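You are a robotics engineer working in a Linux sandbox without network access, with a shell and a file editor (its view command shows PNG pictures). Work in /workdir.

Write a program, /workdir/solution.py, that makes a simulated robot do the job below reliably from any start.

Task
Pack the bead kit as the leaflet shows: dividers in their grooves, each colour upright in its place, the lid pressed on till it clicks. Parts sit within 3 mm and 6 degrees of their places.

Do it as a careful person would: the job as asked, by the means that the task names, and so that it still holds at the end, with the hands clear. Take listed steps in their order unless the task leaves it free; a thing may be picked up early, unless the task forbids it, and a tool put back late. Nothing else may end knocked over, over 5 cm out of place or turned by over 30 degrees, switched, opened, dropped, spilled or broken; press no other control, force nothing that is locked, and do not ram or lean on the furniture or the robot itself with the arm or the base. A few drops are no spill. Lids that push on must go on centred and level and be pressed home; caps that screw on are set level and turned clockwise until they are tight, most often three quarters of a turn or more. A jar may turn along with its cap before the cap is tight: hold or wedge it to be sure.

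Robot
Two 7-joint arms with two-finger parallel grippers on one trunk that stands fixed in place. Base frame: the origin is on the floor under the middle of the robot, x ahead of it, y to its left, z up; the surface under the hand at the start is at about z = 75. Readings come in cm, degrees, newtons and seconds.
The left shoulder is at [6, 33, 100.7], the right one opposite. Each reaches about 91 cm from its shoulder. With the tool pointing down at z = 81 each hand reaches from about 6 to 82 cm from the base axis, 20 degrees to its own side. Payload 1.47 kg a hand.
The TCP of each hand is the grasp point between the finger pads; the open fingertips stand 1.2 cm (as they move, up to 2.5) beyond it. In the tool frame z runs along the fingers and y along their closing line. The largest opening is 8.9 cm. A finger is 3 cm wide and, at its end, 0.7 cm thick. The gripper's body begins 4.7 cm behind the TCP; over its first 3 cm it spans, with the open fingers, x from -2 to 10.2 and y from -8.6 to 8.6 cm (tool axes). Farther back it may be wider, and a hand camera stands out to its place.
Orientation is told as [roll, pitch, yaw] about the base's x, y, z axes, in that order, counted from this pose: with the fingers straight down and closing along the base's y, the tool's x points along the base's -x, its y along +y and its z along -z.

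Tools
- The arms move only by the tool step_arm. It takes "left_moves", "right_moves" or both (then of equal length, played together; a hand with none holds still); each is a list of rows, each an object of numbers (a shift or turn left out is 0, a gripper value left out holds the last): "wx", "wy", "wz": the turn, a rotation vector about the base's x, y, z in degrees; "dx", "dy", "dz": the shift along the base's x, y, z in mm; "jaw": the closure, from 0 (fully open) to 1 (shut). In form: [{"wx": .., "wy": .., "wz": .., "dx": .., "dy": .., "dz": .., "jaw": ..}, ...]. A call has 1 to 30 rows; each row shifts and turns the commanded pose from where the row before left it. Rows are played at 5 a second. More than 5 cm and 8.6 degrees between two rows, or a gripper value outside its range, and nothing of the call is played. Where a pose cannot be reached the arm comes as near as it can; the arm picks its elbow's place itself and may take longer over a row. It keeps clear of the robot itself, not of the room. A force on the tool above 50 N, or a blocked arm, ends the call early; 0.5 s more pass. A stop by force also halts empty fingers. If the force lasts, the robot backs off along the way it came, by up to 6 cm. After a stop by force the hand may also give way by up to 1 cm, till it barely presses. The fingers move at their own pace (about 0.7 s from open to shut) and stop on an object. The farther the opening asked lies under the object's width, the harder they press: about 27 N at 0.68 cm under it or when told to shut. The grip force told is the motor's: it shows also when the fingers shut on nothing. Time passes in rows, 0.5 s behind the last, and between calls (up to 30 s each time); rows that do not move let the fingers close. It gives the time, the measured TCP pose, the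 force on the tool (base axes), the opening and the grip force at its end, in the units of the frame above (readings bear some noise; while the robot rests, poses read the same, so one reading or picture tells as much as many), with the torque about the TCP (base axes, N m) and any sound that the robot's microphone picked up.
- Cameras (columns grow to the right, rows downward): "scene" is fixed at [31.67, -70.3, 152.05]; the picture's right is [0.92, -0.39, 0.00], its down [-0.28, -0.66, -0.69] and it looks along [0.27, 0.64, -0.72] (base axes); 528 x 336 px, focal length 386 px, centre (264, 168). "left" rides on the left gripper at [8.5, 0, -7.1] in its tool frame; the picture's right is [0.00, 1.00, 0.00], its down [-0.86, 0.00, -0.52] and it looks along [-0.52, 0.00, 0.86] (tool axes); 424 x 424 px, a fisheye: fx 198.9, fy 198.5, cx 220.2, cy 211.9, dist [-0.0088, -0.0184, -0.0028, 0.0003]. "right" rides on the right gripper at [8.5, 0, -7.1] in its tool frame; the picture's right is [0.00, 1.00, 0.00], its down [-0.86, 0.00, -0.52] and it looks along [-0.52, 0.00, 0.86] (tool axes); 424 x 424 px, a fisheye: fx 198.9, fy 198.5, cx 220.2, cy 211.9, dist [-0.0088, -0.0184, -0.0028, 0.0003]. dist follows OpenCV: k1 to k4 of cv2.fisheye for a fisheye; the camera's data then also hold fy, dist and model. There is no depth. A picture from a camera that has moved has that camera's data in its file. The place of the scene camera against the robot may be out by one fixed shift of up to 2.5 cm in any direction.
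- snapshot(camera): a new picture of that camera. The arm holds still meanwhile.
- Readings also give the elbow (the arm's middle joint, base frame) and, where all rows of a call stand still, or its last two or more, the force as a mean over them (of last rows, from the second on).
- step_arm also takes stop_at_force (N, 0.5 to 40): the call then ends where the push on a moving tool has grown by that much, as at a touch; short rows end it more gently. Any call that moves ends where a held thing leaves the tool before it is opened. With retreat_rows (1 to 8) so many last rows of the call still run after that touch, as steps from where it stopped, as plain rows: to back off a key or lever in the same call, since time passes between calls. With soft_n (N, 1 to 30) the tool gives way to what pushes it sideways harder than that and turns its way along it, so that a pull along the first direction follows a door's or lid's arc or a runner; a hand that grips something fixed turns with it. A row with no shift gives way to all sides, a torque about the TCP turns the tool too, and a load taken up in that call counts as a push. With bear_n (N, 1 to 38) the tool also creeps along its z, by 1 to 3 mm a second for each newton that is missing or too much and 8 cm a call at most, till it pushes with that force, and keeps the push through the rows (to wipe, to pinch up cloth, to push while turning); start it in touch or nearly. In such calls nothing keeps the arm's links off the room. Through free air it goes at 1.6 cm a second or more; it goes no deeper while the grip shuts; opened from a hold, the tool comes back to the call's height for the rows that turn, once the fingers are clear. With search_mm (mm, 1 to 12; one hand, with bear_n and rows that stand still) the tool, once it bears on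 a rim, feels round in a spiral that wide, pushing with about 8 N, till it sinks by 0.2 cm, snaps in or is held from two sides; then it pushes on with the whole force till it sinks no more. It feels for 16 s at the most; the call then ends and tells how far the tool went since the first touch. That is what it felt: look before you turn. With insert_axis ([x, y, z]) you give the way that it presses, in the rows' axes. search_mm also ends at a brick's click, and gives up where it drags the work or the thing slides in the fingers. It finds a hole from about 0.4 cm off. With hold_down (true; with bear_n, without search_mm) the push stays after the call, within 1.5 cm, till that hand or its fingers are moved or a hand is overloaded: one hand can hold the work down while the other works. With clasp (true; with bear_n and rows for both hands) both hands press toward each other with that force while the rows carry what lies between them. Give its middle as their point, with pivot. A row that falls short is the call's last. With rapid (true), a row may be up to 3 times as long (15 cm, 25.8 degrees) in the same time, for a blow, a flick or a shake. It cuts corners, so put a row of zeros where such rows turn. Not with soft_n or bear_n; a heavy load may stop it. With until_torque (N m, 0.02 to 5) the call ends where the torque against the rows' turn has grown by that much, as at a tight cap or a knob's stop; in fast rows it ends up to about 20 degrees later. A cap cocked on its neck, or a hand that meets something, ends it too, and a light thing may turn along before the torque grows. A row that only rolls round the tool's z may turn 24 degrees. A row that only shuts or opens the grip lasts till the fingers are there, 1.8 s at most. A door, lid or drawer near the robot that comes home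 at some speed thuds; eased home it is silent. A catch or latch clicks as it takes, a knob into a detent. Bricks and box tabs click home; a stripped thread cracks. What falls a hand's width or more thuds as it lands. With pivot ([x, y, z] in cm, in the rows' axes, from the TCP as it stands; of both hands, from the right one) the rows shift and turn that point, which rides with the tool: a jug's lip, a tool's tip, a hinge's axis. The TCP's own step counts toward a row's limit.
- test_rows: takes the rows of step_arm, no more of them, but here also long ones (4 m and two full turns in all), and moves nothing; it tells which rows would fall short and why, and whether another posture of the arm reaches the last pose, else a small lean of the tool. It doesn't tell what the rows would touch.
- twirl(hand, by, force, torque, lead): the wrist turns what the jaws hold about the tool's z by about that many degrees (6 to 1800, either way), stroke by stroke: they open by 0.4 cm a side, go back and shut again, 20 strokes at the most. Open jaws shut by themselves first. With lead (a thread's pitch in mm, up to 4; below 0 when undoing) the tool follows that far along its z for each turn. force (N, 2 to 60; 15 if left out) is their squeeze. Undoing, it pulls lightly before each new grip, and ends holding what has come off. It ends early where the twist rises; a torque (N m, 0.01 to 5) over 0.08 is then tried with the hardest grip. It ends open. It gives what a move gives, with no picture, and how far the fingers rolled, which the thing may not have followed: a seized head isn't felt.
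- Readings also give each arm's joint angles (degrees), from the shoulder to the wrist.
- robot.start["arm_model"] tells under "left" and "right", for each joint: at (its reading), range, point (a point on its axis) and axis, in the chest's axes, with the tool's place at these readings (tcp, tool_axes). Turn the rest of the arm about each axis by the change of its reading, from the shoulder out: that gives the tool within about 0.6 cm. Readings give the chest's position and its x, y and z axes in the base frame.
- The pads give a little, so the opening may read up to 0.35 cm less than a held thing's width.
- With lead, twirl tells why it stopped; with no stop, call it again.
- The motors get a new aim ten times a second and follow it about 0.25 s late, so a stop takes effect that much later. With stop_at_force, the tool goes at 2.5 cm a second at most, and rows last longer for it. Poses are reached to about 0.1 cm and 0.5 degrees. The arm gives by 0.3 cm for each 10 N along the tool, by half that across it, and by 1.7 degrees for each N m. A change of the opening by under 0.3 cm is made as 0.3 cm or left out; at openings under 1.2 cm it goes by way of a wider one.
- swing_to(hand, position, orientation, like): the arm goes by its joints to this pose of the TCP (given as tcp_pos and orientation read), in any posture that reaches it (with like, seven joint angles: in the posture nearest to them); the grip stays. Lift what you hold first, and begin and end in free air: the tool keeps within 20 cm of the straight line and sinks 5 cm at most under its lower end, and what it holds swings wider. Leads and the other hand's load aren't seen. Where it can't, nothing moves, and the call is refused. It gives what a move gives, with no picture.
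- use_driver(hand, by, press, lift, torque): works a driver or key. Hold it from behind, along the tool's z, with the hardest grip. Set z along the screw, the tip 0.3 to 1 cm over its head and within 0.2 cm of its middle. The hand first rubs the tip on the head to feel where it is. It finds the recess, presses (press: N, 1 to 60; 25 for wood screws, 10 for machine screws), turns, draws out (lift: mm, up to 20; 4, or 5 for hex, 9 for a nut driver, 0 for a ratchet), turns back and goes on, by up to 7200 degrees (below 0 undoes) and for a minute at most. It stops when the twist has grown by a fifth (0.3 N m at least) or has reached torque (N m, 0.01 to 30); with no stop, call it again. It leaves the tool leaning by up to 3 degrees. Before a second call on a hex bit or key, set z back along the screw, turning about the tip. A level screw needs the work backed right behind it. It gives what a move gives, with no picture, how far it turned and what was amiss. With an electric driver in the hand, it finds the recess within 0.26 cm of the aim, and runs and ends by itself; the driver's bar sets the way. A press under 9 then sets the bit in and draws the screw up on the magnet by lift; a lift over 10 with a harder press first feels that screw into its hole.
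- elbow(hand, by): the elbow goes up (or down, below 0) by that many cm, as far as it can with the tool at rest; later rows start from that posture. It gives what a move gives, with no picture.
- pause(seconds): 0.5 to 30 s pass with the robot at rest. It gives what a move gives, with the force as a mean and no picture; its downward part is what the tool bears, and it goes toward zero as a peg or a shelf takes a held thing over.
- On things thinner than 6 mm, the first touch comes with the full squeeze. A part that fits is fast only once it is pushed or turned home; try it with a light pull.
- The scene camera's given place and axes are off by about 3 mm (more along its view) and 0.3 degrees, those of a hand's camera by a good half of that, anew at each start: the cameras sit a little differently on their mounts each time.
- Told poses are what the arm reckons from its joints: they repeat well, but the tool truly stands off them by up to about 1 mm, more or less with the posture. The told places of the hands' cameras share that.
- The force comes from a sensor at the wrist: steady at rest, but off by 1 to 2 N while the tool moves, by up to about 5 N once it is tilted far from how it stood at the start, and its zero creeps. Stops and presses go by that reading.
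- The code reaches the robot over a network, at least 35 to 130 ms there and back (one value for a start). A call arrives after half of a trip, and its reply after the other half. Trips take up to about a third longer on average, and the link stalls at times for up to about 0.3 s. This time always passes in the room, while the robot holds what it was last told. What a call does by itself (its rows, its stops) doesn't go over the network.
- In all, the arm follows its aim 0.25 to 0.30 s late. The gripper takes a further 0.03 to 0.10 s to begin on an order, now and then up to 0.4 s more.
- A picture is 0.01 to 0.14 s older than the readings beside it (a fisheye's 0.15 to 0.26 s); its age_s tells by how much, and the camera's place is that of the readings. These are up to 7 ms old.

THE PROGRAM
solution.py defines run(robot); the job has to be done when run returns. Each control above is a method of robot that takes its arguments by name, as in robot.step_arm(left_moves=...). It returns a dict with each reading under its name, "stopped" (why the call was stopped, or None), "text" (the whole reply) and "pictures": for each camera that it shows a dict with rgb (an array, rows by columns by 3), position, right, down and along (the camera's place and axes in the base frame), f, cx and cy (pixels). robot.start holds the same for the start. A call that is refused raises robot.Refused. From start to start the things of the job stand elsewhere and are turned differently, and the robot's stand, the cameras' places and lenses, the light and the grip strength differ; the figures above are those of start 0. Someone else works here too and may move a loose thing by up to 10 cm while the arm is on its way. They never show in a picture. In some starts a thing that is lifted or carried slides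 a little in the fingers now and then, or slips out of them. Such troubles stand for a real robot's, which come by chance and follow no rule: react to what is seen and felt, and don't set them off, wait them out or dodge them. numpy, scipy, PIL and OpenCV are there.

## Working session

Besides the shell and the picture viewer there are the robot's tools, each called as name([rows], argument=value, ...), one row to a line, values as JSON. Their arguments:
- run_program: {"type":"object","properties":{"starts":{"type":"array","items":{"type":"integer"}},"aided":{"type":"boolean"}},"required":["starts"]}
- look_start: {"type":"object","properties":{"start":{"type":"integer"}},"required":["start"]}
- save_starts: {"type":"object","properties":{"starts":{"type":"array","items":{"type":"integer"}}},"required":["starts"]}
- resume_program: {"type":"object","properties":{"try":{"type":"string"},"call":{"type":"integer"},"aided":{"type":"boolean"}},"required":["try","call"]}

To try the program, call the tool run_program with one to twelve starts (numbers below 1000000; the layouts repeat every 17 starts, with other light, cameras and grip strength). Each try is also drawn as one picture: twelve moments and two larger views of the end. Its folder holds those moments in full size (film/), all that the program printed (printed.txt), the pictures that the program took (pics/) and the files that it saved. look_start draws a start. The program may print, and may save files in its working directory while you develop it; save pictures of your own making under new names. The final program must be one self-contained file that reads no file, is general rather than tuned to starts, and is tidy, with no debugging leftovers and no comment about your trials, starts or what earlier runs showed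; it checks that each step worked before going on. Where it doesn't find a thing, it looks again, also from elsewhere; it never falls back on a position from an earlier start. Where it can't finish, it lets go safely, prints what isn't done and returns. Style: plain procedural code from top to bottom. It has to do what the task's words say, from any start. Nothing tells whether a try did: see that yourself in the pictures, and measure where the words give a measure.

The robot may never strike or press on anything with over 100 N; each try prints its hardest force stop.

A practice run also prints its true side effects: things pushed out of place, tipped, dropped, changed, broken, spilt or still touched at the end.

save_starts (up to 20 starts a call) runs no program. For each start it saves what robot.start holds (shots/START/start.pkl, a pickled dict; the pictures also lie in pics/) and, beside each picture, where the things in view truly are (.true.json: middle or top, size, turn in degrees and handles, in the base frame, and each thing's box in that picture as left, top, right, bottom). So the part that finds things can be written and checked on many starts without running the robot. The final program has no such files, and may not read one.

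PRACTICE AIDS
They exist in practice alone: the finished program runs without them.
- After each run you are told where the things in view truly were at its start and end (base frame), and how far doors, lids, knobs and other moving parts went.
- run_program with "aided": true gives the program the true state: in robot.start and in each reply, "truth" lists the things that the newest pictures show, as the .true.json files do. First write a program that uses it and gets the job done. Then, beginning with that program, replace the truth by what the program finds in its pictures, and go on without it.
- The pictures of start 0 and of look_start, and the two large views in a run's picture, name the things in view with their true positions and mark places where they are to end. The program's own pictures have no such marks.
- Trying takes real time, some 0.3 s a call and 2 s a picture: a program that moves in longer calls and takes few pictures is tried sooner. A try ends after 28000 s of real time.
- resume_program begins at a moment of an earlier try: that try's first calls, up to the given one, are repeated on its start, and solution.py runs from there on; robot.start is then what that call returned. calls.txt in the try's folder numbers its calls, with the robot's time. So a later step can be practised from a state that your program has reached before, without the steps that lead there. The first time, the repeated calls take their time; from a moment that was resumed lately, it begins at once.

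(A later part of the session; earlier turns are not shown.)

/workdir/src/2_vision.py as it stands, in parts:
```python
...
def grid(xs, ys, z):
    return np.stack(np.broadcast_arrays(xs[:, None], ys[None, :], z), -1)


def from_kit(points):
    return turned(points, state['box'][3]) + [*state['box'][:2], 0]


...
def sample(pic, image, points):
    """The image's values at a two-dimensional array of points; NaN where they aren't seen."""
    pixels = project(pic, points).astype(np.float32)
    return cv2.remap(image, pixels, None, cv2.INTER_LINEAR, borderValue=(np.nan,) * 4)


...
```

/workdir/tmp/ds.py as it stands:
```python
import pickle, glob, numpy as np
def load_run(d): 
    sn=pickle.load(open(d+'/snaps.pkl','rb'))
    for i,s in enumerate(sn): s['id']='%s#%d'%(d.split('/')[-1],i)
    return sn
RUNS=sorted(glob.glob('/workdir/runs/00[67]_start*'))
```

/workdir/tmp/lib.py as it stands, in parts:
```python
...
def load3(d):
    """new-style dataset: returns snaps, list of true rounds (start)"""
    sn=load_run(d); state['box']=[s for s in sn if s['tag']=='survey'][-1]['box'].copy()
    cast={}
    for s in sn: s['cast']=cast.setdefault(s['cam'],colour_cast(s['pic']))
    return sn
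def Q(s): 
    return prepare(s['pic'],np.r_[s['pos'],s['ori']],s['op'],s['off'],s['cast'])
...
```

resume_program(try="029_start25", call=268, aided=true)

```text
start 25: the program crashed; ended at 436 s after 30 calls; force stops 0; side effects: kit short is still touched; picture: runs/030_start25/film.png
truly, at the start (base frame, cm): long divider middle [68.5, 5.0, 77.2], turned -90.0 degrees; short divider middle [62.0, 23.5, 77.2], turned 0.0 degrees; short divider middle [62.0, 27.5, 77.2], turned 0.0 degrees; short divider middle [62.0, 31.5, 77.2], turned 0.0 degrees; short divider middle [62.0, 35.5, 77.2], turned 0.0 degrees; pony bead pack middle [67.4, -30.0, 77.7], turned -136.0 degrees; pony bead pack middle [58.0, 44.8, 76.6], turned 2.0 degrees; pony bead pack middle [63.8, -15.4, 77.7], turned 169.0 degrees; pony bead pack middle [49.7, 44.7, 76.6], turned 177.0 degrees; elastic cord reel middle [48.0, -19.2, 77.7], turned -93.0 degrees; elastic cord reel middle [45.9, 29.4, 77.7], turned -56.0 degrees; pony bead pack middle [35.9, 20.7, 76.6], turned 95.0 degrees; pony bead pack middle [56.5, -14.1, 77.7], turned 171.0 degrees; pony bead pack middle [59.0, -22.3, 77.7], turned -74.0 degrees; pony bead pack middle [67.3, -22.0, 77.7], turned 96.0 degrees; bead kit lid middle [45.8, 5.0, 78.0], turned -90.0 degrees
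truly, at the end (base frame, cm): long divider middle [59.0, 4.9, 77.6], turned -90.0 degrees; short divider middle [59.0, 12.2, 77.6], turned 0.0 degrees; short divider middle [59.0, 7.3, 77.6], turned 0.0 degrees; short divider middle [59.0, 2.4, 77.6], turned 0.0 degrees; short divider middle [52.0, 23.6, 76.3], turned 6.0 degrees; pony bead pack middle [67.4, -30.0, 77.7], turned -136.0 degrees; pony bead pack middle [58.0, 44.8, 76.6], turned 2.0 degrees; pony bead pack middle [63.8, -15.4, 77.7], turned 169.0 degrees; pony bead pack middle [49.7, 44.7, 76.6], turned 177.0 degrees; elastic cord reel middle [48.0, -19.2, 77.7], turned -93.0 degrees; elastic cord reel middle [45.9, 29.4, 77.7], turned -56.0 degrees; pony bead pack middle [35.9, 20.7, 76.6], turned 95.0 degrees; pony bead pack middle [56.5, -14.1, 77.7], turned 171.0 degrees; pony bead pack middle [59.0, -22.3, 77.7], turned -74.0 degrees; pony bead pack middle [67.3, -22.0, 77.7], turned 96.0 degrees; bead kit lid middle [45.8, 5.0, 78.0], turned -90.0 degrees
   T [([52.0, 24.0, 76.3], 0.0, 90)] op 2.79 [52.03 24.01 85.97 -0.1  -0.1   0.2 ]
touch True 76.21000000000001 [0.2, 0.1, 0.1]
 bear 76.21000000000001 [-0.9, 0.1, 3.2]
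 op 2.01 [-0.6, 0.6, 2.8] 76.26
   T [([51.9, 23.9, 82.5], 0.0, 90)] op 2.01 [46.58 23.96 84.89  0.    0.   -0.2 ]
   T [([52.0, 24.0, 76.3], 0.0, 90)] op 2.85 [46.62 24.05 85.97  0.   -0.1  -0.2 ]
touch True 76.22000000000001 [0.1, 0.4, 0.7]
 bear 76.22000000000001 [-2.1, 0.4, 5.0]
 op 2.01 [-2.9, 0.8, 7.5] 76.26
   T [([52.0, 24.0, 82.3], 0.0, 90)] op 2.01 [46.67 23.94 84.76  0.    0.   -0.3 ]
elbow 27.1 time 436 pics 4
Traceback (most recent call last):
  File "solution.py", line 1331, in run
    try: _run(_Proxy(robot))
         ~~~~^^^^^^^^^^^^^^^
  File "solution.py", line 1341, in _run
    experiment(robot)
    ~~~~~~~~~~^^^^^^^
  File "solution.py", line 1361, in experiment
    if opening_of('left')>.1: lay('left',np.array([52-along,24,MAT]),0)
                              ~~~^^^^^^^^^^^^^^^^^^^^^^^^^^^^^^^^^^^^^^
  File "solution.py", line 1356, in lay
    move(hand,raised(goal,85-goal[2]),2.0); move(hand,raised(goal,1.5),1.5); lower(hand,goal[2]-.5,2); set_opening(hand,2.8); rise(hand,86)
                                                                             ~~~~~^^^^^^^^^^^^^^^^^^^
  File "solution.py", line 660, in lower
    return play(hand, raised(aim, z - aim[2]), step, stop_at_force=force) is not None
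           ~~~~^^^^^^^^^^^^^^^^^^^^^^^^^^^^^^^^^^^^^^^^^^^^^^^^^^^^^^^^^^
  File "solution.py", line 581, in play
    raise Setback('it slipped out of the fingers')
<run_path>.Setback: it slipped out of the fingers
```

```bash
cd /workdir/tmp
cat > t48.py <<'E'
from lib import *
np.set_printoptions(suppress=True,linewidth=200,precision=2)
for d,I in (('027_start25',(35,37,38)),):
    sn=load3('/workdir/runs/'+d)
    for i in I:
        p=Q(sn[i])
        for n,c in (('plate',[63,31,77.1]),('table',[62,45,75]),('lid',from_kit([-10,8,77.6])),('floor',from_kit([2,9.5,76.6]))):
            P_=np.array(c)+grid(np.linspace(-.4,.4,3),np.linspace(-.4,.4,3),0)
            print(n,[round(float(np.nanmean(sample(p,p[k],P_))),2) for k in ('white','saturation')],end=' | ')
        print()
for d in sorted(glob.glob('/workdir/runs/02[37]_*')):
    sn=load3(d); S=[s for s in sn[:16] if s['tag']=='survey']; out=[]
    pics=[Q(s) for s in S]
    for n,c in (('table',[-3,42,75]),('lid',[-10,8,77.6]),('floor',[0,3,76.6]),('face',[3,18.5,77.6])):
        P_=from_kit(c)+grid(np.linspace(-.4,.4,3),np.linspace(-.01,.01,3),0)
        v=np.array([[np.nanmean(sample(p,p[k],P_)) for k in ('white','saturation')] for p in pics]); out.append('%s %s'%(n,np.nanmedian(v,0)))
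    top=[np.nanmax(sample(p,p['white'],from_kit(grid(np.arange(9,10,.05),np.arange(-9,9,1.),78.2)))) for p in map(Q,[s for s in sn if s['tag']=='put_divider'][:1])]
    print(d[-7:],*out,'top %.2f'%top[0], 'max %.2f'%np.nanmax(pics[0]['value']))
E
python t48.py
```

```text
plate [2.79, 0.07] | table [1.72, 0.08] | lid [1.69, 0.03] | floor [2.07, 0.17] | 
plate [2.96, 0.06] | table [nan, nan] | lid [nan, nan] | floor [1.86, 0.2] | 
plate [2.83, 0.06] | table [1.6, 0.08] | lid [1.41, 0.01] | floor [1.71, 0.2] | 
start17 table [2.   0.07] lid [1.51 0.02] floor [2.48 0.2 ] face [1.47 0.1 ] top 2.79 max 3.73
start20 table [1.37 0.31] lid [1.58 0.03] floor [2.45 0.21] face [1.57 0.13] top 2.71 max 3.79
start24 table [1.83 0.07] lid [1.53 0.03] floor [2.53 0.2 ] face [1.54 0.12] top 2.63 max 3.49
start26 table [1.85 0.07] lid [1.6  0.03] floor [2.5 0.2] face [1.42 0.13] top 2.60 max 3.99
start27 table [1.69 0.07] lid [1.66 0.02] floor [2.35 0.18] face [1.23 0.12] top 2.59 max 3.41
start30 table [1.76 0.07] lid [1.58 0.03] floor [2.47 0.2 ] face [1.59 0.11] top 2.53 max 3.95
start31 table [1.7  0.07] lid [1.57 0.02] floor [2.5 0.2] face [1.37 0.11] top 2.73 max 3.72
start32 table [2.02 0.08] lid [1.54 0.03] floor [2.48 0.2 ] face [1.51 0.12] top 2.74 max 3.93
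start33 table [1.92 0.07] lid [1.65 0.02] floor [2.55 0.2 ] face [1.34 0.12] top 2.72 max 3.95
start18 table [1.81 0.07] lid [1.62 0.02] floor [2.43 0.15] face [1.39 0.11] top 2.35 max 3.09
start19 table [1.86 0.07] lid [1.62 0.02] floor [2.54 0.14] face [1.56 0.1 ] top 2.46 max 2.90
start21 table [1.61 0.14] lid [1.67 0.02] floor [2.46 0.19] face [1.29 0.14] top 2.62 max 3.41
start22 table [1.93 0.07] lid [1.52 0.04] floor [2.55 0.21] face [1.58 0.15] top 3.13 max 3.79
start23 table [1.96 0.07] lid [1.57 0.02] floor [2.54 0.19] face [1.49 0.11] top 2.80 max 3.28
start25 table [1.64 0.08] lid [1.61 0.03] floor [2.5  0.19] face [1.59 0.12] top 2.98 max 3.52
start28 table [1.92 0.08] lid [1.01 0.04] floor [2.57 0.2 ] face [1.62 0.1 ] top 2.57 max 3.02
start29 table [1.82 0.07] lid [1.64 0.01] floor [2.57 0.2 ] face [1.71 0.1 ] top 2.75 max 3.97
```

```bash
cd /workdir; ls; ls tmp | head -100; wc -l src/*
```

```text
__pycache__
aided.py
pics
runs
shots
solution.py
src
src_v1
start0
tmp
a.png
b.png
base.py
boxfit.py
build.sh
c.png
cam.py
col.py
ds.py
e1.py
e2.py
e3.py
ev.sh
ev2.sh
exp.sh
lay.py
leafs.py
lg.sh
lib.py
mont.py
res.py
s0.png
scenes0.png
scenes1.png
scenes2.png
sh.sh
show.py
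slip.py
t1.py
t10.py
t11.py
t12.py
t13.py
t14.py
t15.py
t16.py
t17.py
t18.py
t19.py
t2.py
t20.py
t21.py
t22.py
t23.py
t24.py
t25.py
t26.py
t27.py
t3.py
t30.py
t31.py
t32.py
t33.py
t34.py
t35.py
t36.py
t37.py
t38.py
t39.py
t4.py
t40.py
t41.py
t42.py
t43.py
t44.py
t45.py
t46.py
t47.py
t48.py
t5.py
t6.py
t7.py
t8.py
t9.py
zoom.py
   48 src/1_head.py
  454 src/2_vision.py
  247 src/3_motion.py
  497 src/4_job.py
   90 src/devtail.py
 1336 total
```

```bash
cd /workdir; cat src/1_head.py src/2_vision.py
```

```text
"""Packs the bead kit: dividers, then packs and reels in the leaflet's order, then the lid.

Lengths are in cm and angles in degrees. A flat pose is [x, y, z, yaw]. The kit frame has its
origin in the middle of the box, its x across the box, away from the robot, and its y along it.
"""
from contextlib import suppress
from itertools import product

import cv2
import numpy as np
from scipy.ndimage import gaussian_filter1d
from scipy.optimize import minimize
from scipy.spatial.transform import Rotation

# The leaflet: back row, then front row, each from left to right.
LEAFLET = ['red', 'orange', 'yellow', 'green', 'reel', 'reel', 'pink', 'purple', 'blue', 'teal']
# For each colour: the cap's hue, spread of hue and saturation, then the beads' hue, spread of hue
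# and least saturation.
COLOURS = {'red': (-1, 11, 0.72, 3, 13, 0.15), 'orange': (25, 9, 0.77, 22, 11, 0.15),
           'yellow': (48, 11, 0.76, 47, 13, 0.15), 'green': (131, 22, 0.58, 125, 26, 0.1),
           'teal': (173, 18, 0.68, 170, 20, 0.1), 'blue': (222, 18, 0.68, 224, 20, 0.1),
           'purple': (271, 22, 0.54, 274, 26, 0.1), 'pink': (-19, 11, 0.47, -12, 17, 0.12)}

# The kit and its work mat.
TABLE, MAT, FLOOR, RIM = 75.0, 76.2, 76.6, 79.8
MAT_MIDDLE, MAT_HALF = -3.6, (15.6, 35.7)
BOX_HALF, WALL = (5.205, 12.555), 0.22
LID_HALF, LID_PLATE, LID_HANDLE = (5.55, 12.9), 1.42, 3.6
LONG, SHORT, DIVIDER_HEIGHT = 24.4, 9.7, 2.0
CELL = 4.9
RADIUS, HEIGHT, HUB = 1.6, 3.0, 0.4
# How a pack may rest: its tilt, the step of the search round it, and how far it is trusted.
TILTS = [(0, 360, 1.0), (28, 45, 0.97), (58, 45, 0.9), (90, 30, 1.0), (180, 360, 0.95)]

# The robot.
SHOULDER = {'left': np.array([6.0, 33.0]), 'right': np.array([6.0, -33.0])}
SIDE = {'left': 1, 'right': -1}
FULL_OPENING = 8.88
TIP, FINGER = 2.46, 0.85
WRIST, REACH, CROSSING = 27.0, 69.8, 18.0
TRAVEL = 86.0
UP = np.array([0.0, 0.0, 1.0])

state = {}


class Setback(Exception):
    """A step didn't work out; the hand lets go, looks again and has another try."""


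# ---------------------------------------------------------------- geometry

def heading(yaw):
    return np.array([np.cos(np.radians(yaw)), np.sin(np.radians(yaw)), 0.0])


def bearing(vector):
    return np.degrees(np.arctan2(vector[1], vector[0]))


def wrap(angle, period=360):
    return (angle + period / 2) % period - period / 2


def turned(vectors, yaw):
    return np.asarray(vectors, float) @ np.array([heading(yaw), heading(yaw + 90), UP])


def tool_axes(angles):
    """The tool's x, y and z in the base frame, as rows."""
    return Rotation.from_euler('xyz', angles, degrees=True).as_matrix().T * [[-1], [1], [-1]]


def grid(xs, ys, z):
    return np.stack(np.broadcast_arrays(xs[:, None], ys[None, :], z), -1)


def from_kit(points):
    return turned(points, state['box'][3]) + [*state['box'][:2], 0]


def to_kit(points):
    return turned(np.subtract(points, [*state['box'][:2], 0]), -state['box'][3])


def outside(places, pose, half):
    """How far places lie outside a rectangle at a flat pose; below zero within it."""
    beyond = abs(turned(places - pose[:3], -pose[3])[..., :2]) - half
    return np.linalg.norm(np.maximum(beyond, 0), axis=-1) + np.minimum(beyond.max(-1), 0)


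def in_box(place, margin=0):
    return outside(place, state['box'], BOX_HALF) < margin


def off_mat(place):
    return outside(to_kit(place), np.array([MAT_MIDDLE, 0, MAT, 0]), MAT_HALF)


def kit_area(margin, step, z):
    """An even grid of places over the mat and a margin round it."""
    xs, ys = [np.arange(-half - margin, half + margin, step) for half in MAT_HALF]
    return from_kit(grid(xs + MAT_MIDDLE, ys, z))


# ---------------------------------------------------------------- pictures

def project(pic, points):
    """The pixels of base-frame points in a hand camera's picture."""
    x, y, z = np.moveaxis((points - pic['position']) @ pic['axes'].T, -1, 0)
    radius = np.hypot(x, y) + 1e-9
    angle = np.minimum(np.arctan2(radius, z), 1.3)
    scale = angle * np.polyval([*pic['dist'][::-1], 1], angle ** 2) / radius
    return np.stack([pic['cx'] + pic['f'] * scale * x, pic['cy'] + pic['fy'] * scale * y], -1)


def sample(pic, image, points):
    """The image's values at a two-dimensional array of points; NaN where they aren't seen."""
    pixels = project(pic, points).astype(np.float32)
    return cv2.remap(image, pixels, None, cv2.INTER_LINEAR, borderValue=(np.nan,) * 4)


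def gripper_mask(pic, opening):
    """True where the picture shows the gripper or lies outside the lens's circle."""
    rows, columns = np.indices(pic['rgb'].shape[:2])
    mask = np.hypot(columns - pic['cx'], rows - pic['cy']) > 205
    mask = (mask | (rows > pic['cy'] + 96)).astype(np.uint8)
    tip = TIP - 1.26 * (opening / FULL_OPENING) ** 3.2
    finger = [(-0.1, 0.25), (0.9, 0.25), (1.5, -1.3), (-0.1, -4.2), (2.0, -4.2)]
    for side in (1, -1):
        corners = [(x, side * (opening / 2 + y), tip + z) for x in (-1.7, 1.7) for y, z in finger]
        pixels = project(pic, pic['tool'][:3] + np.array(corners) @ tool_axes(pic['tool'][3:]))
        cv2.fillConvexPoly(mask, cv2.convexHull(np.int32(np.round(pixels))), 1)
    return mask > 0


def colour_cast(raw):
    """The colour that the mat's grey has in this camera, judged by the gripper's housing."""
    row, column = int(raw['cy']) + 150, int(raw['cx'])
    cast = raw['rgb'][row - 20:row + 20, column - 50:column + 50].mean((0, 1)) * [1.02, 1, 1.047]
    return np.float32(cast / cast.mean())


def prepare(raw, tool, opening, offset, cast):
    """Adds a picture's hue, saturation and brightness, all relative to the mat's dark grey."""
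    pic = dict(raw, tool=tool, axes=np.array([raw['right'], raw['down'], raw['along']]))
    pic['position'] = np.array(raw['position']) + offset @ pic['axes']
    rgb = raw['rgb'] / cast
    hidden = gripper_mask(pic, opening)
    greys = np.where(hidden, np.float32(np.nan), rgb.mean(2))
    if 'box' in state:
        on_mat = sample(pic, greys, kit_area(0, 0.5, MAT))
        greys = on_mat if np.isfinite(on_mat).sum() > 200 else greys
    rgb /= np.nanpercentile(greys, 27) + 1
    hsv = cv2.cvtColor(rgb, cv2.COLOR_RGB2HSV)
    hsv[hidden] = np.nan
    pic['hue'], pic['saturation'], pic['value'] = cv2.split(hsv)
    pic['white'] = pic['value'] * (1 - pic['saturation'])
    pic['dark'] = -rgb.mean(2)
    pic['rosy'] = pic['white'] + rgb @ np.float32([2, -4, 2])
    return pic


def ramp(values, low, high):
    return np.clip((values - low) / (high - low), 0, 1)


def hue_match(pic, hue, spread):
    return ramp(abs(wrap(pic['hue'] - hue)), spread + 3, spread - 3)


def box_pink(pic):
    return (ramp(abs(wrap(pic['hue'] + 15)), 50, 35) * ramp(pic['saturation'], 0.08, 0.14)
            * ramp(pic['value'], 1.2, 1.6))


# ---------------------------------------------------------------- box, lid and dividers

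def find_rectangles(pics, maps, area, half, margin, yaws, count=1):
    """Where rectangles stand out most in maps of the pictures: a list of (contrast, flat pose).

    The area is an even grid of places; each place takes the mean of the maps that show it.
    """
    views = np.array([sample(pic, image, area) for pic, image in zip(pics, maps)])
    mean = np.float32(np.nansum(views, 0) / np.maximum(np.isfinite(views).sum(0), 1))
    step = area[1, 0] - area[0, 0]
    size = int((max(half) + margin) / np.linalg.norm(step)) + 1
    offsets = grid(*[np.arange(-size, size + 1) * np.linalg.norm(step)] * 2, 0)
    scores = []
    for yaw in yaws:
        beyond = (abs(turned(offsets, bearing(step) - yaw)[..., :2]) - half).max(-1)
        inner, ring = beyond <= 0, (beyond > margin / 3) & (beyond <= margin)
        kernel = np.float32(inner / inner.sum() - ring / ring.sum())
        scores.append(cv2.filter2D(mean, -1, kernel, borderType=cv2.BORDER_CONSTANT))
    score, choice = np.max(scores, 0), np.argmax(scores, 0)
    found = []
    for _ in range(count):
        peak = np.unravel_index(score.argmax(), score.shape)
        yaw = yaws[choice[peak]]
        found.append((float(score[peak]), np.array([*area[peak], yaw])))
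        beyond = abs(turned(area - area[peak], -yaw)[..., :2]) - half
        score[(beyond < np.maximum(half, margin)).all(-1)] = -1
    return found


def rectangle(half, spacing=0.4):
    """Points on a rectangle's outline and their outward normals."""
    points, normals = [], []
    for axis in (0, 1):
        span = max(half[1 - axis] - 0.6, 0.03)
        for along in np.linspace(-span, span, max(int(2 * span / spacing), 6)):
            for sign in (1, -1):
                normals.append(sign * np.eye(3)[axis])
                points.append(half[axis] * normals[-1] + along * np.eye(3)[1 - axis])
    return np.array(points), np.array(normals)


def fit_outline(pic, image, outline, pose, reach, free=(0, 1, 3), overhang=0.3):
    """Refines a flat pose from the edges of a bright thing on a darker ground.

    Edges are sought within reach pixels; sides that face the camera by more than the overhang
    aren't used. Returns the pose and the share of the seen edge points that agree with it, for
    the worse of the two directions.
    """
    pose, free = np.array(pose, float), list(free)
    for width in (reach, reach, 4, 3):
        arms, normals = turned(outline[0], pose[3]), turned(outline[1], pose[3])
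        points = pose[:3] + arms
        view = points - pic['position']
        pixels = project(pic, points + 0.1 * normals) - project(pic, points)
        density = np.maximum(10 * np.linalg.norm(pixels, axis=1), 1)
        steps = np.arange(-width - 2, width + 2.1, 0.125)
        across = steps[:, None] * (normals / density[:, None])[:, None]
        profile = sample(pic, image, points[:, None] + across)
        seen = np.isfinite(profile).all(1) & ((view * normals).sum(1) > -overhang)
        fall = -gaussian_filter1d(np.nan_to_num(profile), 6, order=1)[:, 16:-16]
        found = seen & (fall.max(1) > 0.01)
        shift = steps[16:-16][fall.argmax(1)]
        rise = -(view * normals).sum(1) / view[:, 2]
        swing = np.radians((np.cross(UP, arms) * normals).sum(1))
        effect = np.c_[normals[:, :2], rise, swing][:, free] * density[:, None]
        weight = found * 1.0
        for scale in (6, 4, 2, 1, 0.7, 0.7, 0.7):
            matrix = (effect.T * weight) @ effect + 0.01 * np.eye(len(free))
            change = np.linalg.solve(matrix, (effect.T * weight) @ shift)
            miss = shift - effect @ change
            weight = found / (1 + (miss / scale) ** 2)
        pose[free] += change
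    agree = found & (abs(miss) < 1.5)
    sides = [side for side in abs(outline[1][:, :2].T) > 0.5 if side.any()]
    return pose, min((agree & side).sum() / max((seen & side).sum(), 5) for side in sides)


def fit_box(pic, reach, free=(0, 1, 3)):
    return fit_outline(pic, pic['rosy'], rectangle(BOX_HALF), state['box'], reach, free)


def camera_offset(pic):
    """How far the camera truly is from its told place, along its own axes, or None.

    The picture shows the shut fingers over the box: the box's apparent size gives the height,
    and the fingertips give the rest.
    """
    box, quality = fit_box(pic, 14, free=(0, 1, 2, 3))
    pic = dict(pic, position=pic['position'] + (RIM - box[2]) * UP)
    points, normals = [], []
    for side in (1, -1):
        for t in np.linspace(0, 1, 6):
            points += [(-1.37, side * (0.22 + 0.25 * t), 0), (-1.5, side * 0.62, 0.15 + 0.6 * t)]
            normals += [(-1, 0, 0), (0, side, 0)]
    told = np.r_[pic['tool'][:3] + TIP * tool_axes(pic['tool'][3:])[2], pic['tool'][5]]
    tips, match = fit_outline(pic, pic['dark'], np.array([points, normals]), told, 8, (0, 1), 99)
    offset = told[:3] - tips[:3] + (RIM - box[2]) * UP
    good = min(quality, match) > 0.6 and np.linalg.norm(offset) < 1.2
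    return pic['axes'] @ offset if good else None


def thin_lines(pic):
    """Thin bright colourless lines, such as a divider's top edge."""
    white = np.nan_to_num(pic['white'])
    thin = white - cv2.morphologyEx(white, cv2.MORPH_OPEN, np.ones((6, 6), np.uint8))
    return ramp(thin, 0.1, 1.0) * ramp(pic['saturation'], 0.2, 0.12)


def find_dividers(pics, length):
    """The dividers of this length that stand outside the box, the nearest to the box first."""
    yaws = state['box'][3] + (0 if length == LONG else 90) + np.arange(-4, 5, 2)
    found = find_rectangles(pics, [thin_lines(pic) for pic in pics],
                            kit_area(1.5, 0.15, MAT + DIVIDER_HEIGHT), (0.16, length / 2), 0.8, yaws, 8)
    state['contrasts'] = found
    poses = [pose for contrast, pose in found if contrast > 0.33 and not in_box(pose[:3], 1.5)]
    return sorted(poses, key=lambda pose: np.linalg.norm(to_kit(pose[:3])[:2]))


def fit_divider_sides(pic, pose, length, free=(0, 1, 3)):
    """Refines a divider's pose from the two long sides of its top edge."""
    points, normals = rectangle((0.1, length / 2), 0.2)
    sides = normals[:, 1] == 0
    return fit_outline(pic, pic['white'], (points[sides], normals[sides]), pose, 4, free, 99)


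def find_lid(pics):
    """The lid's pose, found by the pink handle on its grey plate, or None."""
    area = kit_area(6, 0.25, MAT + LID_HANDLE)
    handles = find_rectangles(pics, [box_pink(pic) for pic in pics], area, (0.6, 3.3), 1.6,
                              np.arange(-90, 90, 5), 10)
    plate = grid(*[np.linspace(1 - half, half - 1, 15) for half in LID_HALF], 0)
    state['contrasts'] = []
    for contrast, pose in handles:
        pose[2] = MAT + LID_PLATE
        points = pose[:3] + turned(plate, pose[3])
        shades = np.array([sample(pic, pic['white'], points) for pic in pics])
        grey = ((shades > 1.15) & (shades < 2.1)).sum() / (np.isfinite(shades).sum() + 1)
        state['contrasts'].append((contrast, np.r_[pose[:3], 100*grey]))
        on_mat = abs(to_kit(pose[:3])[1]) < MAT_HALF[1] - LID_HALF[0]
        if contrast > 0.35 and grey > 0.7 and on_mat and not in_box(pose[:3], 2):
            return pose
    return None


# ---------------------------------------------------------------- packs and reels

def round_model(kind, spacing, grow=0.0):
    """Surface points of a pack or reel about its middle: places, normals times area, levels."""
    radius, top = RADIUS + grow, HEIGHT / 2 + grow
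    taper = 0.0 if kind == 'reel' or grow else 0.14
    rings = []
    rows = round(2 * top / spacing)
    for z in (np.arange(rows) + 0.5) * 2 * top / rows - top:
        level = float(abs(z) < 1.25) if kind == 'reel' else 1.0 if z > 0.8 else 0.5
        slope = taper if z < 0.8 else 0.0
        rings.append((radius + slope * (z - 0.8), z, 1, -slope, 2 * top / rows, level))
    for end, size in ((1, radius), (-1, radius - 2.3 * taper)):
        rows = round(size / spacing)
        for r in (np.arange(rows) + 0.5) * size / rows:
            level = float(r < HUB and end > 0) if kind == 'reel' else 1.0 if end > 0 else 0.5
            rings.append((r, end * top, 0, end, size / rows, level))
    points, patches, levels = [], [], []
    for r, z, outward, upward, width, level in rings:
        count = max(round(2 * np.pi * r / spacing / 1.5), 6)
        for angle in (np.arange(count) + len(points) * 0.618) * 360 / count:
            points.append(r * heading(angle) + z * UP)
            patches.append((outward * heading(angle) + upward * UP) * width * 2 * np.pi * r / count)
            levels.append(level)
    return np.array(points), np.array(patches), np.array(levels)


def hub_dots(pic):
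    """Small bright spots with dark grey all round them, such as a reel's hub."""
    value = cv2.GaussianBlur(np.nan_to_num(pic['value'], nan=3), (3, 3), 0.6)
    grey = ramp(cv2.blur(np.nan_to_num(pic['saturation']), (7, 7)), 0.25, 0.15)
    dots = []
    for radius in (3, 4, 6, 9):
        ring = cv2.circle(np.zeros((2 * radius + 1,) * 2, np.uint8), (radius, radius), radius, 1)
        around = cv2.dilate(value, ring)
        dots.append(ramp(value - around, 0.1, 0.35) * ramp(around, 1.9, 1.6))
    return np.max(dots, 0) * grey


def covered(pic, middle, half, heights):
    """1 where the picture shows a rectangle of the kit frame at one of these heights, else 0."""
    mask = np.zeros(pic['value'].shape, np.float32)
    corners = np.array([(1, 1), (1, -1), (-1, -1), (-1, 1)]) * half + [middle, 0]
    border = np.linspace(corners, np.roll(corners, -1, 0), 40, axis=1).reshape(-1, 2)
    for z in heights:
        pixels = project(pic, from_kit(np.c_[border, np.full(len(border), z)]))
        cv2.fillPoly(mask, [np.int32(np.round(pixels))], 1)
    return mask


def round_evidence(pic, kind, place):
    """Four maps: the level that the model predicts, its background, foreign colour, and hubs."""
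    saturation = pic['saturation']
    if kind == 'reel':
        level, hubs = ramp(pic['value'] + 2 * np.minimum(saturation, 0.15), 1.2, 1.65), hub_dots(pic)
        table = [1 - covered(pic, MAT_MIDDLE, np.add(MAT_HALF, doubt), [MAT]) for doubt in (0.8, -0.5)]
        ground = np.clip(np.nan_to_num(level), *table)
        window = int(4.2 * pic['f'] / np.linalg.norm(place - pic['position']))
        wide = cv2.morphologyEx(np.nan_to_num(abs(level - ground), nan=1), cv2.MORPH_OPEN,
                                np.ones((window, window), np.uint8))
        ground += wide * (1 - 2 * ground)
        foreign = ramp(saturation * pic['value'], 0.3, 0.5)
        box, grey = covered(pic, 0, BOX_HALF, [RIM]) > 0, ramp(saturation, 0.17, 0.11)
        ground[box], foreign[box] = (level + grey)[box], 0.5 * (1 - grey[box])
    else:
        cap_hue, cap_spread, cap_saturation, hue, spread, low = COLOURS[kind]
        if kind == 'pink':
            low += 0.1 * covered(pic, 0, np.add(BOX_HALF, 0.2), np.linspace(MAT, RIM, 4))
        body = ramp(saturation, low, low + 0.12) * hue_match(pic, hue, spread)
        cap = ramp(saturation / cap_saturation, 0.68, 0.9) * hue_match(pic, cap_hue, cap_spread)
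        level = np.maximum(cap, (body + cap) / 2) * ramp(pic['value'], 0.3, 0.5)
        foreign = ramp(saturation, 0.45, 0.6) * (1 - hue_match(pic, cap_hue, cap_spread + 4))
        ground = hubs = np.zeros_like(level)
    return cv2.GaussianBlur(np.float32(np.dstack([level, ground, foreign, hubs])), (3, 3), 0.7)


def in_sight(points, views):
    """False for points behind the box's walls or in the gloom between its dividers."""
    height = points[..., 2]
    at_rim = points + views * (np.maximum(RIM - height, 0) / views[..., 2])[..., None]
    return np.where(in_box(points), in_box(at_rim) & (height > FLOOR + 1.7), ~in_box(at_rim))


def round_scores(pics, maps, model, centres, axes):
    """For each pose: the evidence that the model explains, and all evidence within its outline."""
    first = np.cross(axes, [0.31, 0.17, 0.93])
    first /= np.linalg.norm(first, axis=1, keepdims=True)
    frames = np.stack([first, np.cross(axes, first), axes], 1)
    points, patches = centres[:, None] + model[0] @ frames, model[1] @ frames
    explained = present = 0
    for pic, image in zip(pics, maps):
        view = pic['position'] - points
        weight = 400 * np.maximum((patches * view).sum(-1), 0) / (view ** 2).sum(-1) ** 1.5
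        if in_box(centres[0], 6):
            weight *= in_sight(points, view)
        level, ground, foreign, hubs = np.moveaxis(sample(pic, image, points), -1, 0)
        signal = (level - ground) ** 2
        bonus = 10 * hubs * model[2] * (model[1][:, 2] > 0)
        explained += np.nansum(weight * (signal - (level - model[2]) ** 2 - foreign + bonus), 1)
        present += np.nansum(weight * signal, 1)
    return explained, present


def axis_of(tilt, yaw):
    return np.sin(np.radians(tilt)) * heading(yaw) + np.cos(np.radians(tilt)) * UP


def descend(misfit, start, steps, limit):
    simplex = np.vstack([start, start + np.diag(steps)])
    options = {'initial_simplex': simplex, 'xatol': 0.01, 'fatol': 1e-3, 'maxfev': limit}
    return minimize(misfit, start, method='Nelder-Mead', options=options)


def fit_round(pics, kind, place, spacing=0.2):
    """The pose of the pack or reel near a place, with its quality: the share that it explains."""
    maps = [round_evidence(pic, kind, place) for pic in pics]
    coarse, model = round_model(kind, 0.4), round_model(kind, spacing)
    shifts = np.arange(-1.2, 1.3, 0.6)
    centres = place + np.concatenate([grid(shifts, shifts, z) for z in (-0.7, 0.5)]).reshape(-1, 3)

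    def gain(centre, tilt, yaw):
        sunk = max((MAT if off_mat(centre) < -0.5 else TABLE) + HEIGHT / 2 - 0.2 - centre[2], 0)
        astray = max(np.linalg.norm(centre - place) - 3, 0) + sunk
        explained = round_scores(pics, maps, model, centre[None], axis_of(tilt, yaw)[None])[0][0]
        return explained - 10 * astray

    fits = []
    for tilt, step, trust in TILTS:
        yaws = np.arange(0, 360, step)
        table = np.array([round_scores(pics, maps, coarse, centres,
                                       np.tile(axis_of(tilt, yaw), (len(centres), 1)))[0]
                          for yaw in yaws])
        turn, shift = np.unravel_index(table.argmax(), table.shape)
        fit = descend(lambda x: -gain(x[:3], tilt, 30 * x[3]), [*centres[shift], yaws[turn] / 30],
                      [0.4, 0.4, 0.6, 0.5], 30 / spacing)
        if tilt % 90 and abs(off_mat(fit.x[:3])) > 2.5:
            trust *= 0.85
        fits.append((-fit.fun * trust, tilt, fit.x[:3], 30 * fit.x[3]))
    state['fits'] = fits
    _, tilt, centre, yaw = max(fits, key=lambda fit: fit[0])
    levels = np.array([FLOOR] if in_box(centre) else [TABLE, MAT, MAT + LID_PLATE])
    levels += RADIUS if tilt == 90 else HEIGHT / 2
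    z = levels[abs(levels - centre[2]).argmin()]
    if tilt % 90 == 0 and abs(z - centre[2]) < 0.9:
        fit = descend(lambda x: -gain(np.r_[x, z], tilt, yaw), centre[:2], [0.2, 0.2], 60)
        centre = np.r_[fit.x, z]
    halo = round_model(kind, 0.4, 1.0)
    around = round_scores(pics, maps, halo, centre[None], axis_of(tilt, yaw)[None])[1][0]
    explained = gain(centre, tilt, yaw)
    return {'kind': kind, 'centre': centre, 'tilt': tilt, 'yaw': yaw, 'gain': explained,
            'quality': explained / (around + 0.3) * (1.4 if in_box(centre) else 1)}


def fit_top(pic, kind, centre):
    """The centre of an upright pack or reel from its cap's or hub's edge, and the fit's quality."""
    if kind == 'reel':
        radius, image, marks = HUB, pic['value'], hub_dots(pic)
    else:
        radius, image = RADIUS - 0.05, pic['value'] * pic['saturation']
        marks = ramp(round_evidence(pic, kind, centre)[..., 0], 0.6, 1) * image
    area = centre + grid(*[np.arange(-3.5, 3.55, 0.1)] * 2, HEIGHT / 2)
    [(contrast, top)] = find_rectangles([pic], [marks], area, (0.8 * radius,) * 2, radius / 2, [0])
    normals = np.array([heading(angle) for angle in range(0, 360, 10)])
    top, quality = fit_outline(pic, image, (radius * normals, normals), top, 6, (0, 1),
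                               99 if kind == 'reel' else 1)
    return top[:3] - HEIGHT / 2 * UP, quality * (contrast > 0.1)


def find_rounds(pics, kind):
    """The likely packs or reels of a kind in the pictures, on the table or on top of the box."""
    maps = [round_evidence(pic, kind, pic['position'] - 25 * UP) for pic in pics]
    blobs = [abs(image[..., 0] - image[..., 1]) - image[..., 2] for image in maps]
    over_box = from_kit(grid(np.arange(-9, 9, 0.4), np.arange(-16, 16, 0.4), RIM + 1.3))
    peaks = find_rectangles(pics, blobs, kit_area(13, 0.4, MAT + 1.5), (1.5, 1.5), 2.0, [0],
                            16 if kind == 'reel' else 4)
    peaks += find_rectangles(pics, blobs, over_box, (1.5, 1.5), 2.0, [0], 2)
    places = [pose[:3] for contrast, pose in peaks if contrast > 0.06]
    if kind == 'reel':
        peaks = find_rectangles(pics, [image[..., 3] for image in maps], kit_area(13, 0.25, MAT + 2.5),
                                (0.9, 0.9), 2.0, [0], 6)
        places += [pose[:3] - UP for contrast, pose in peaks if contrast > 0.01]
    return [fit_round(pics, kind, place, 0.4) for place in places]
```

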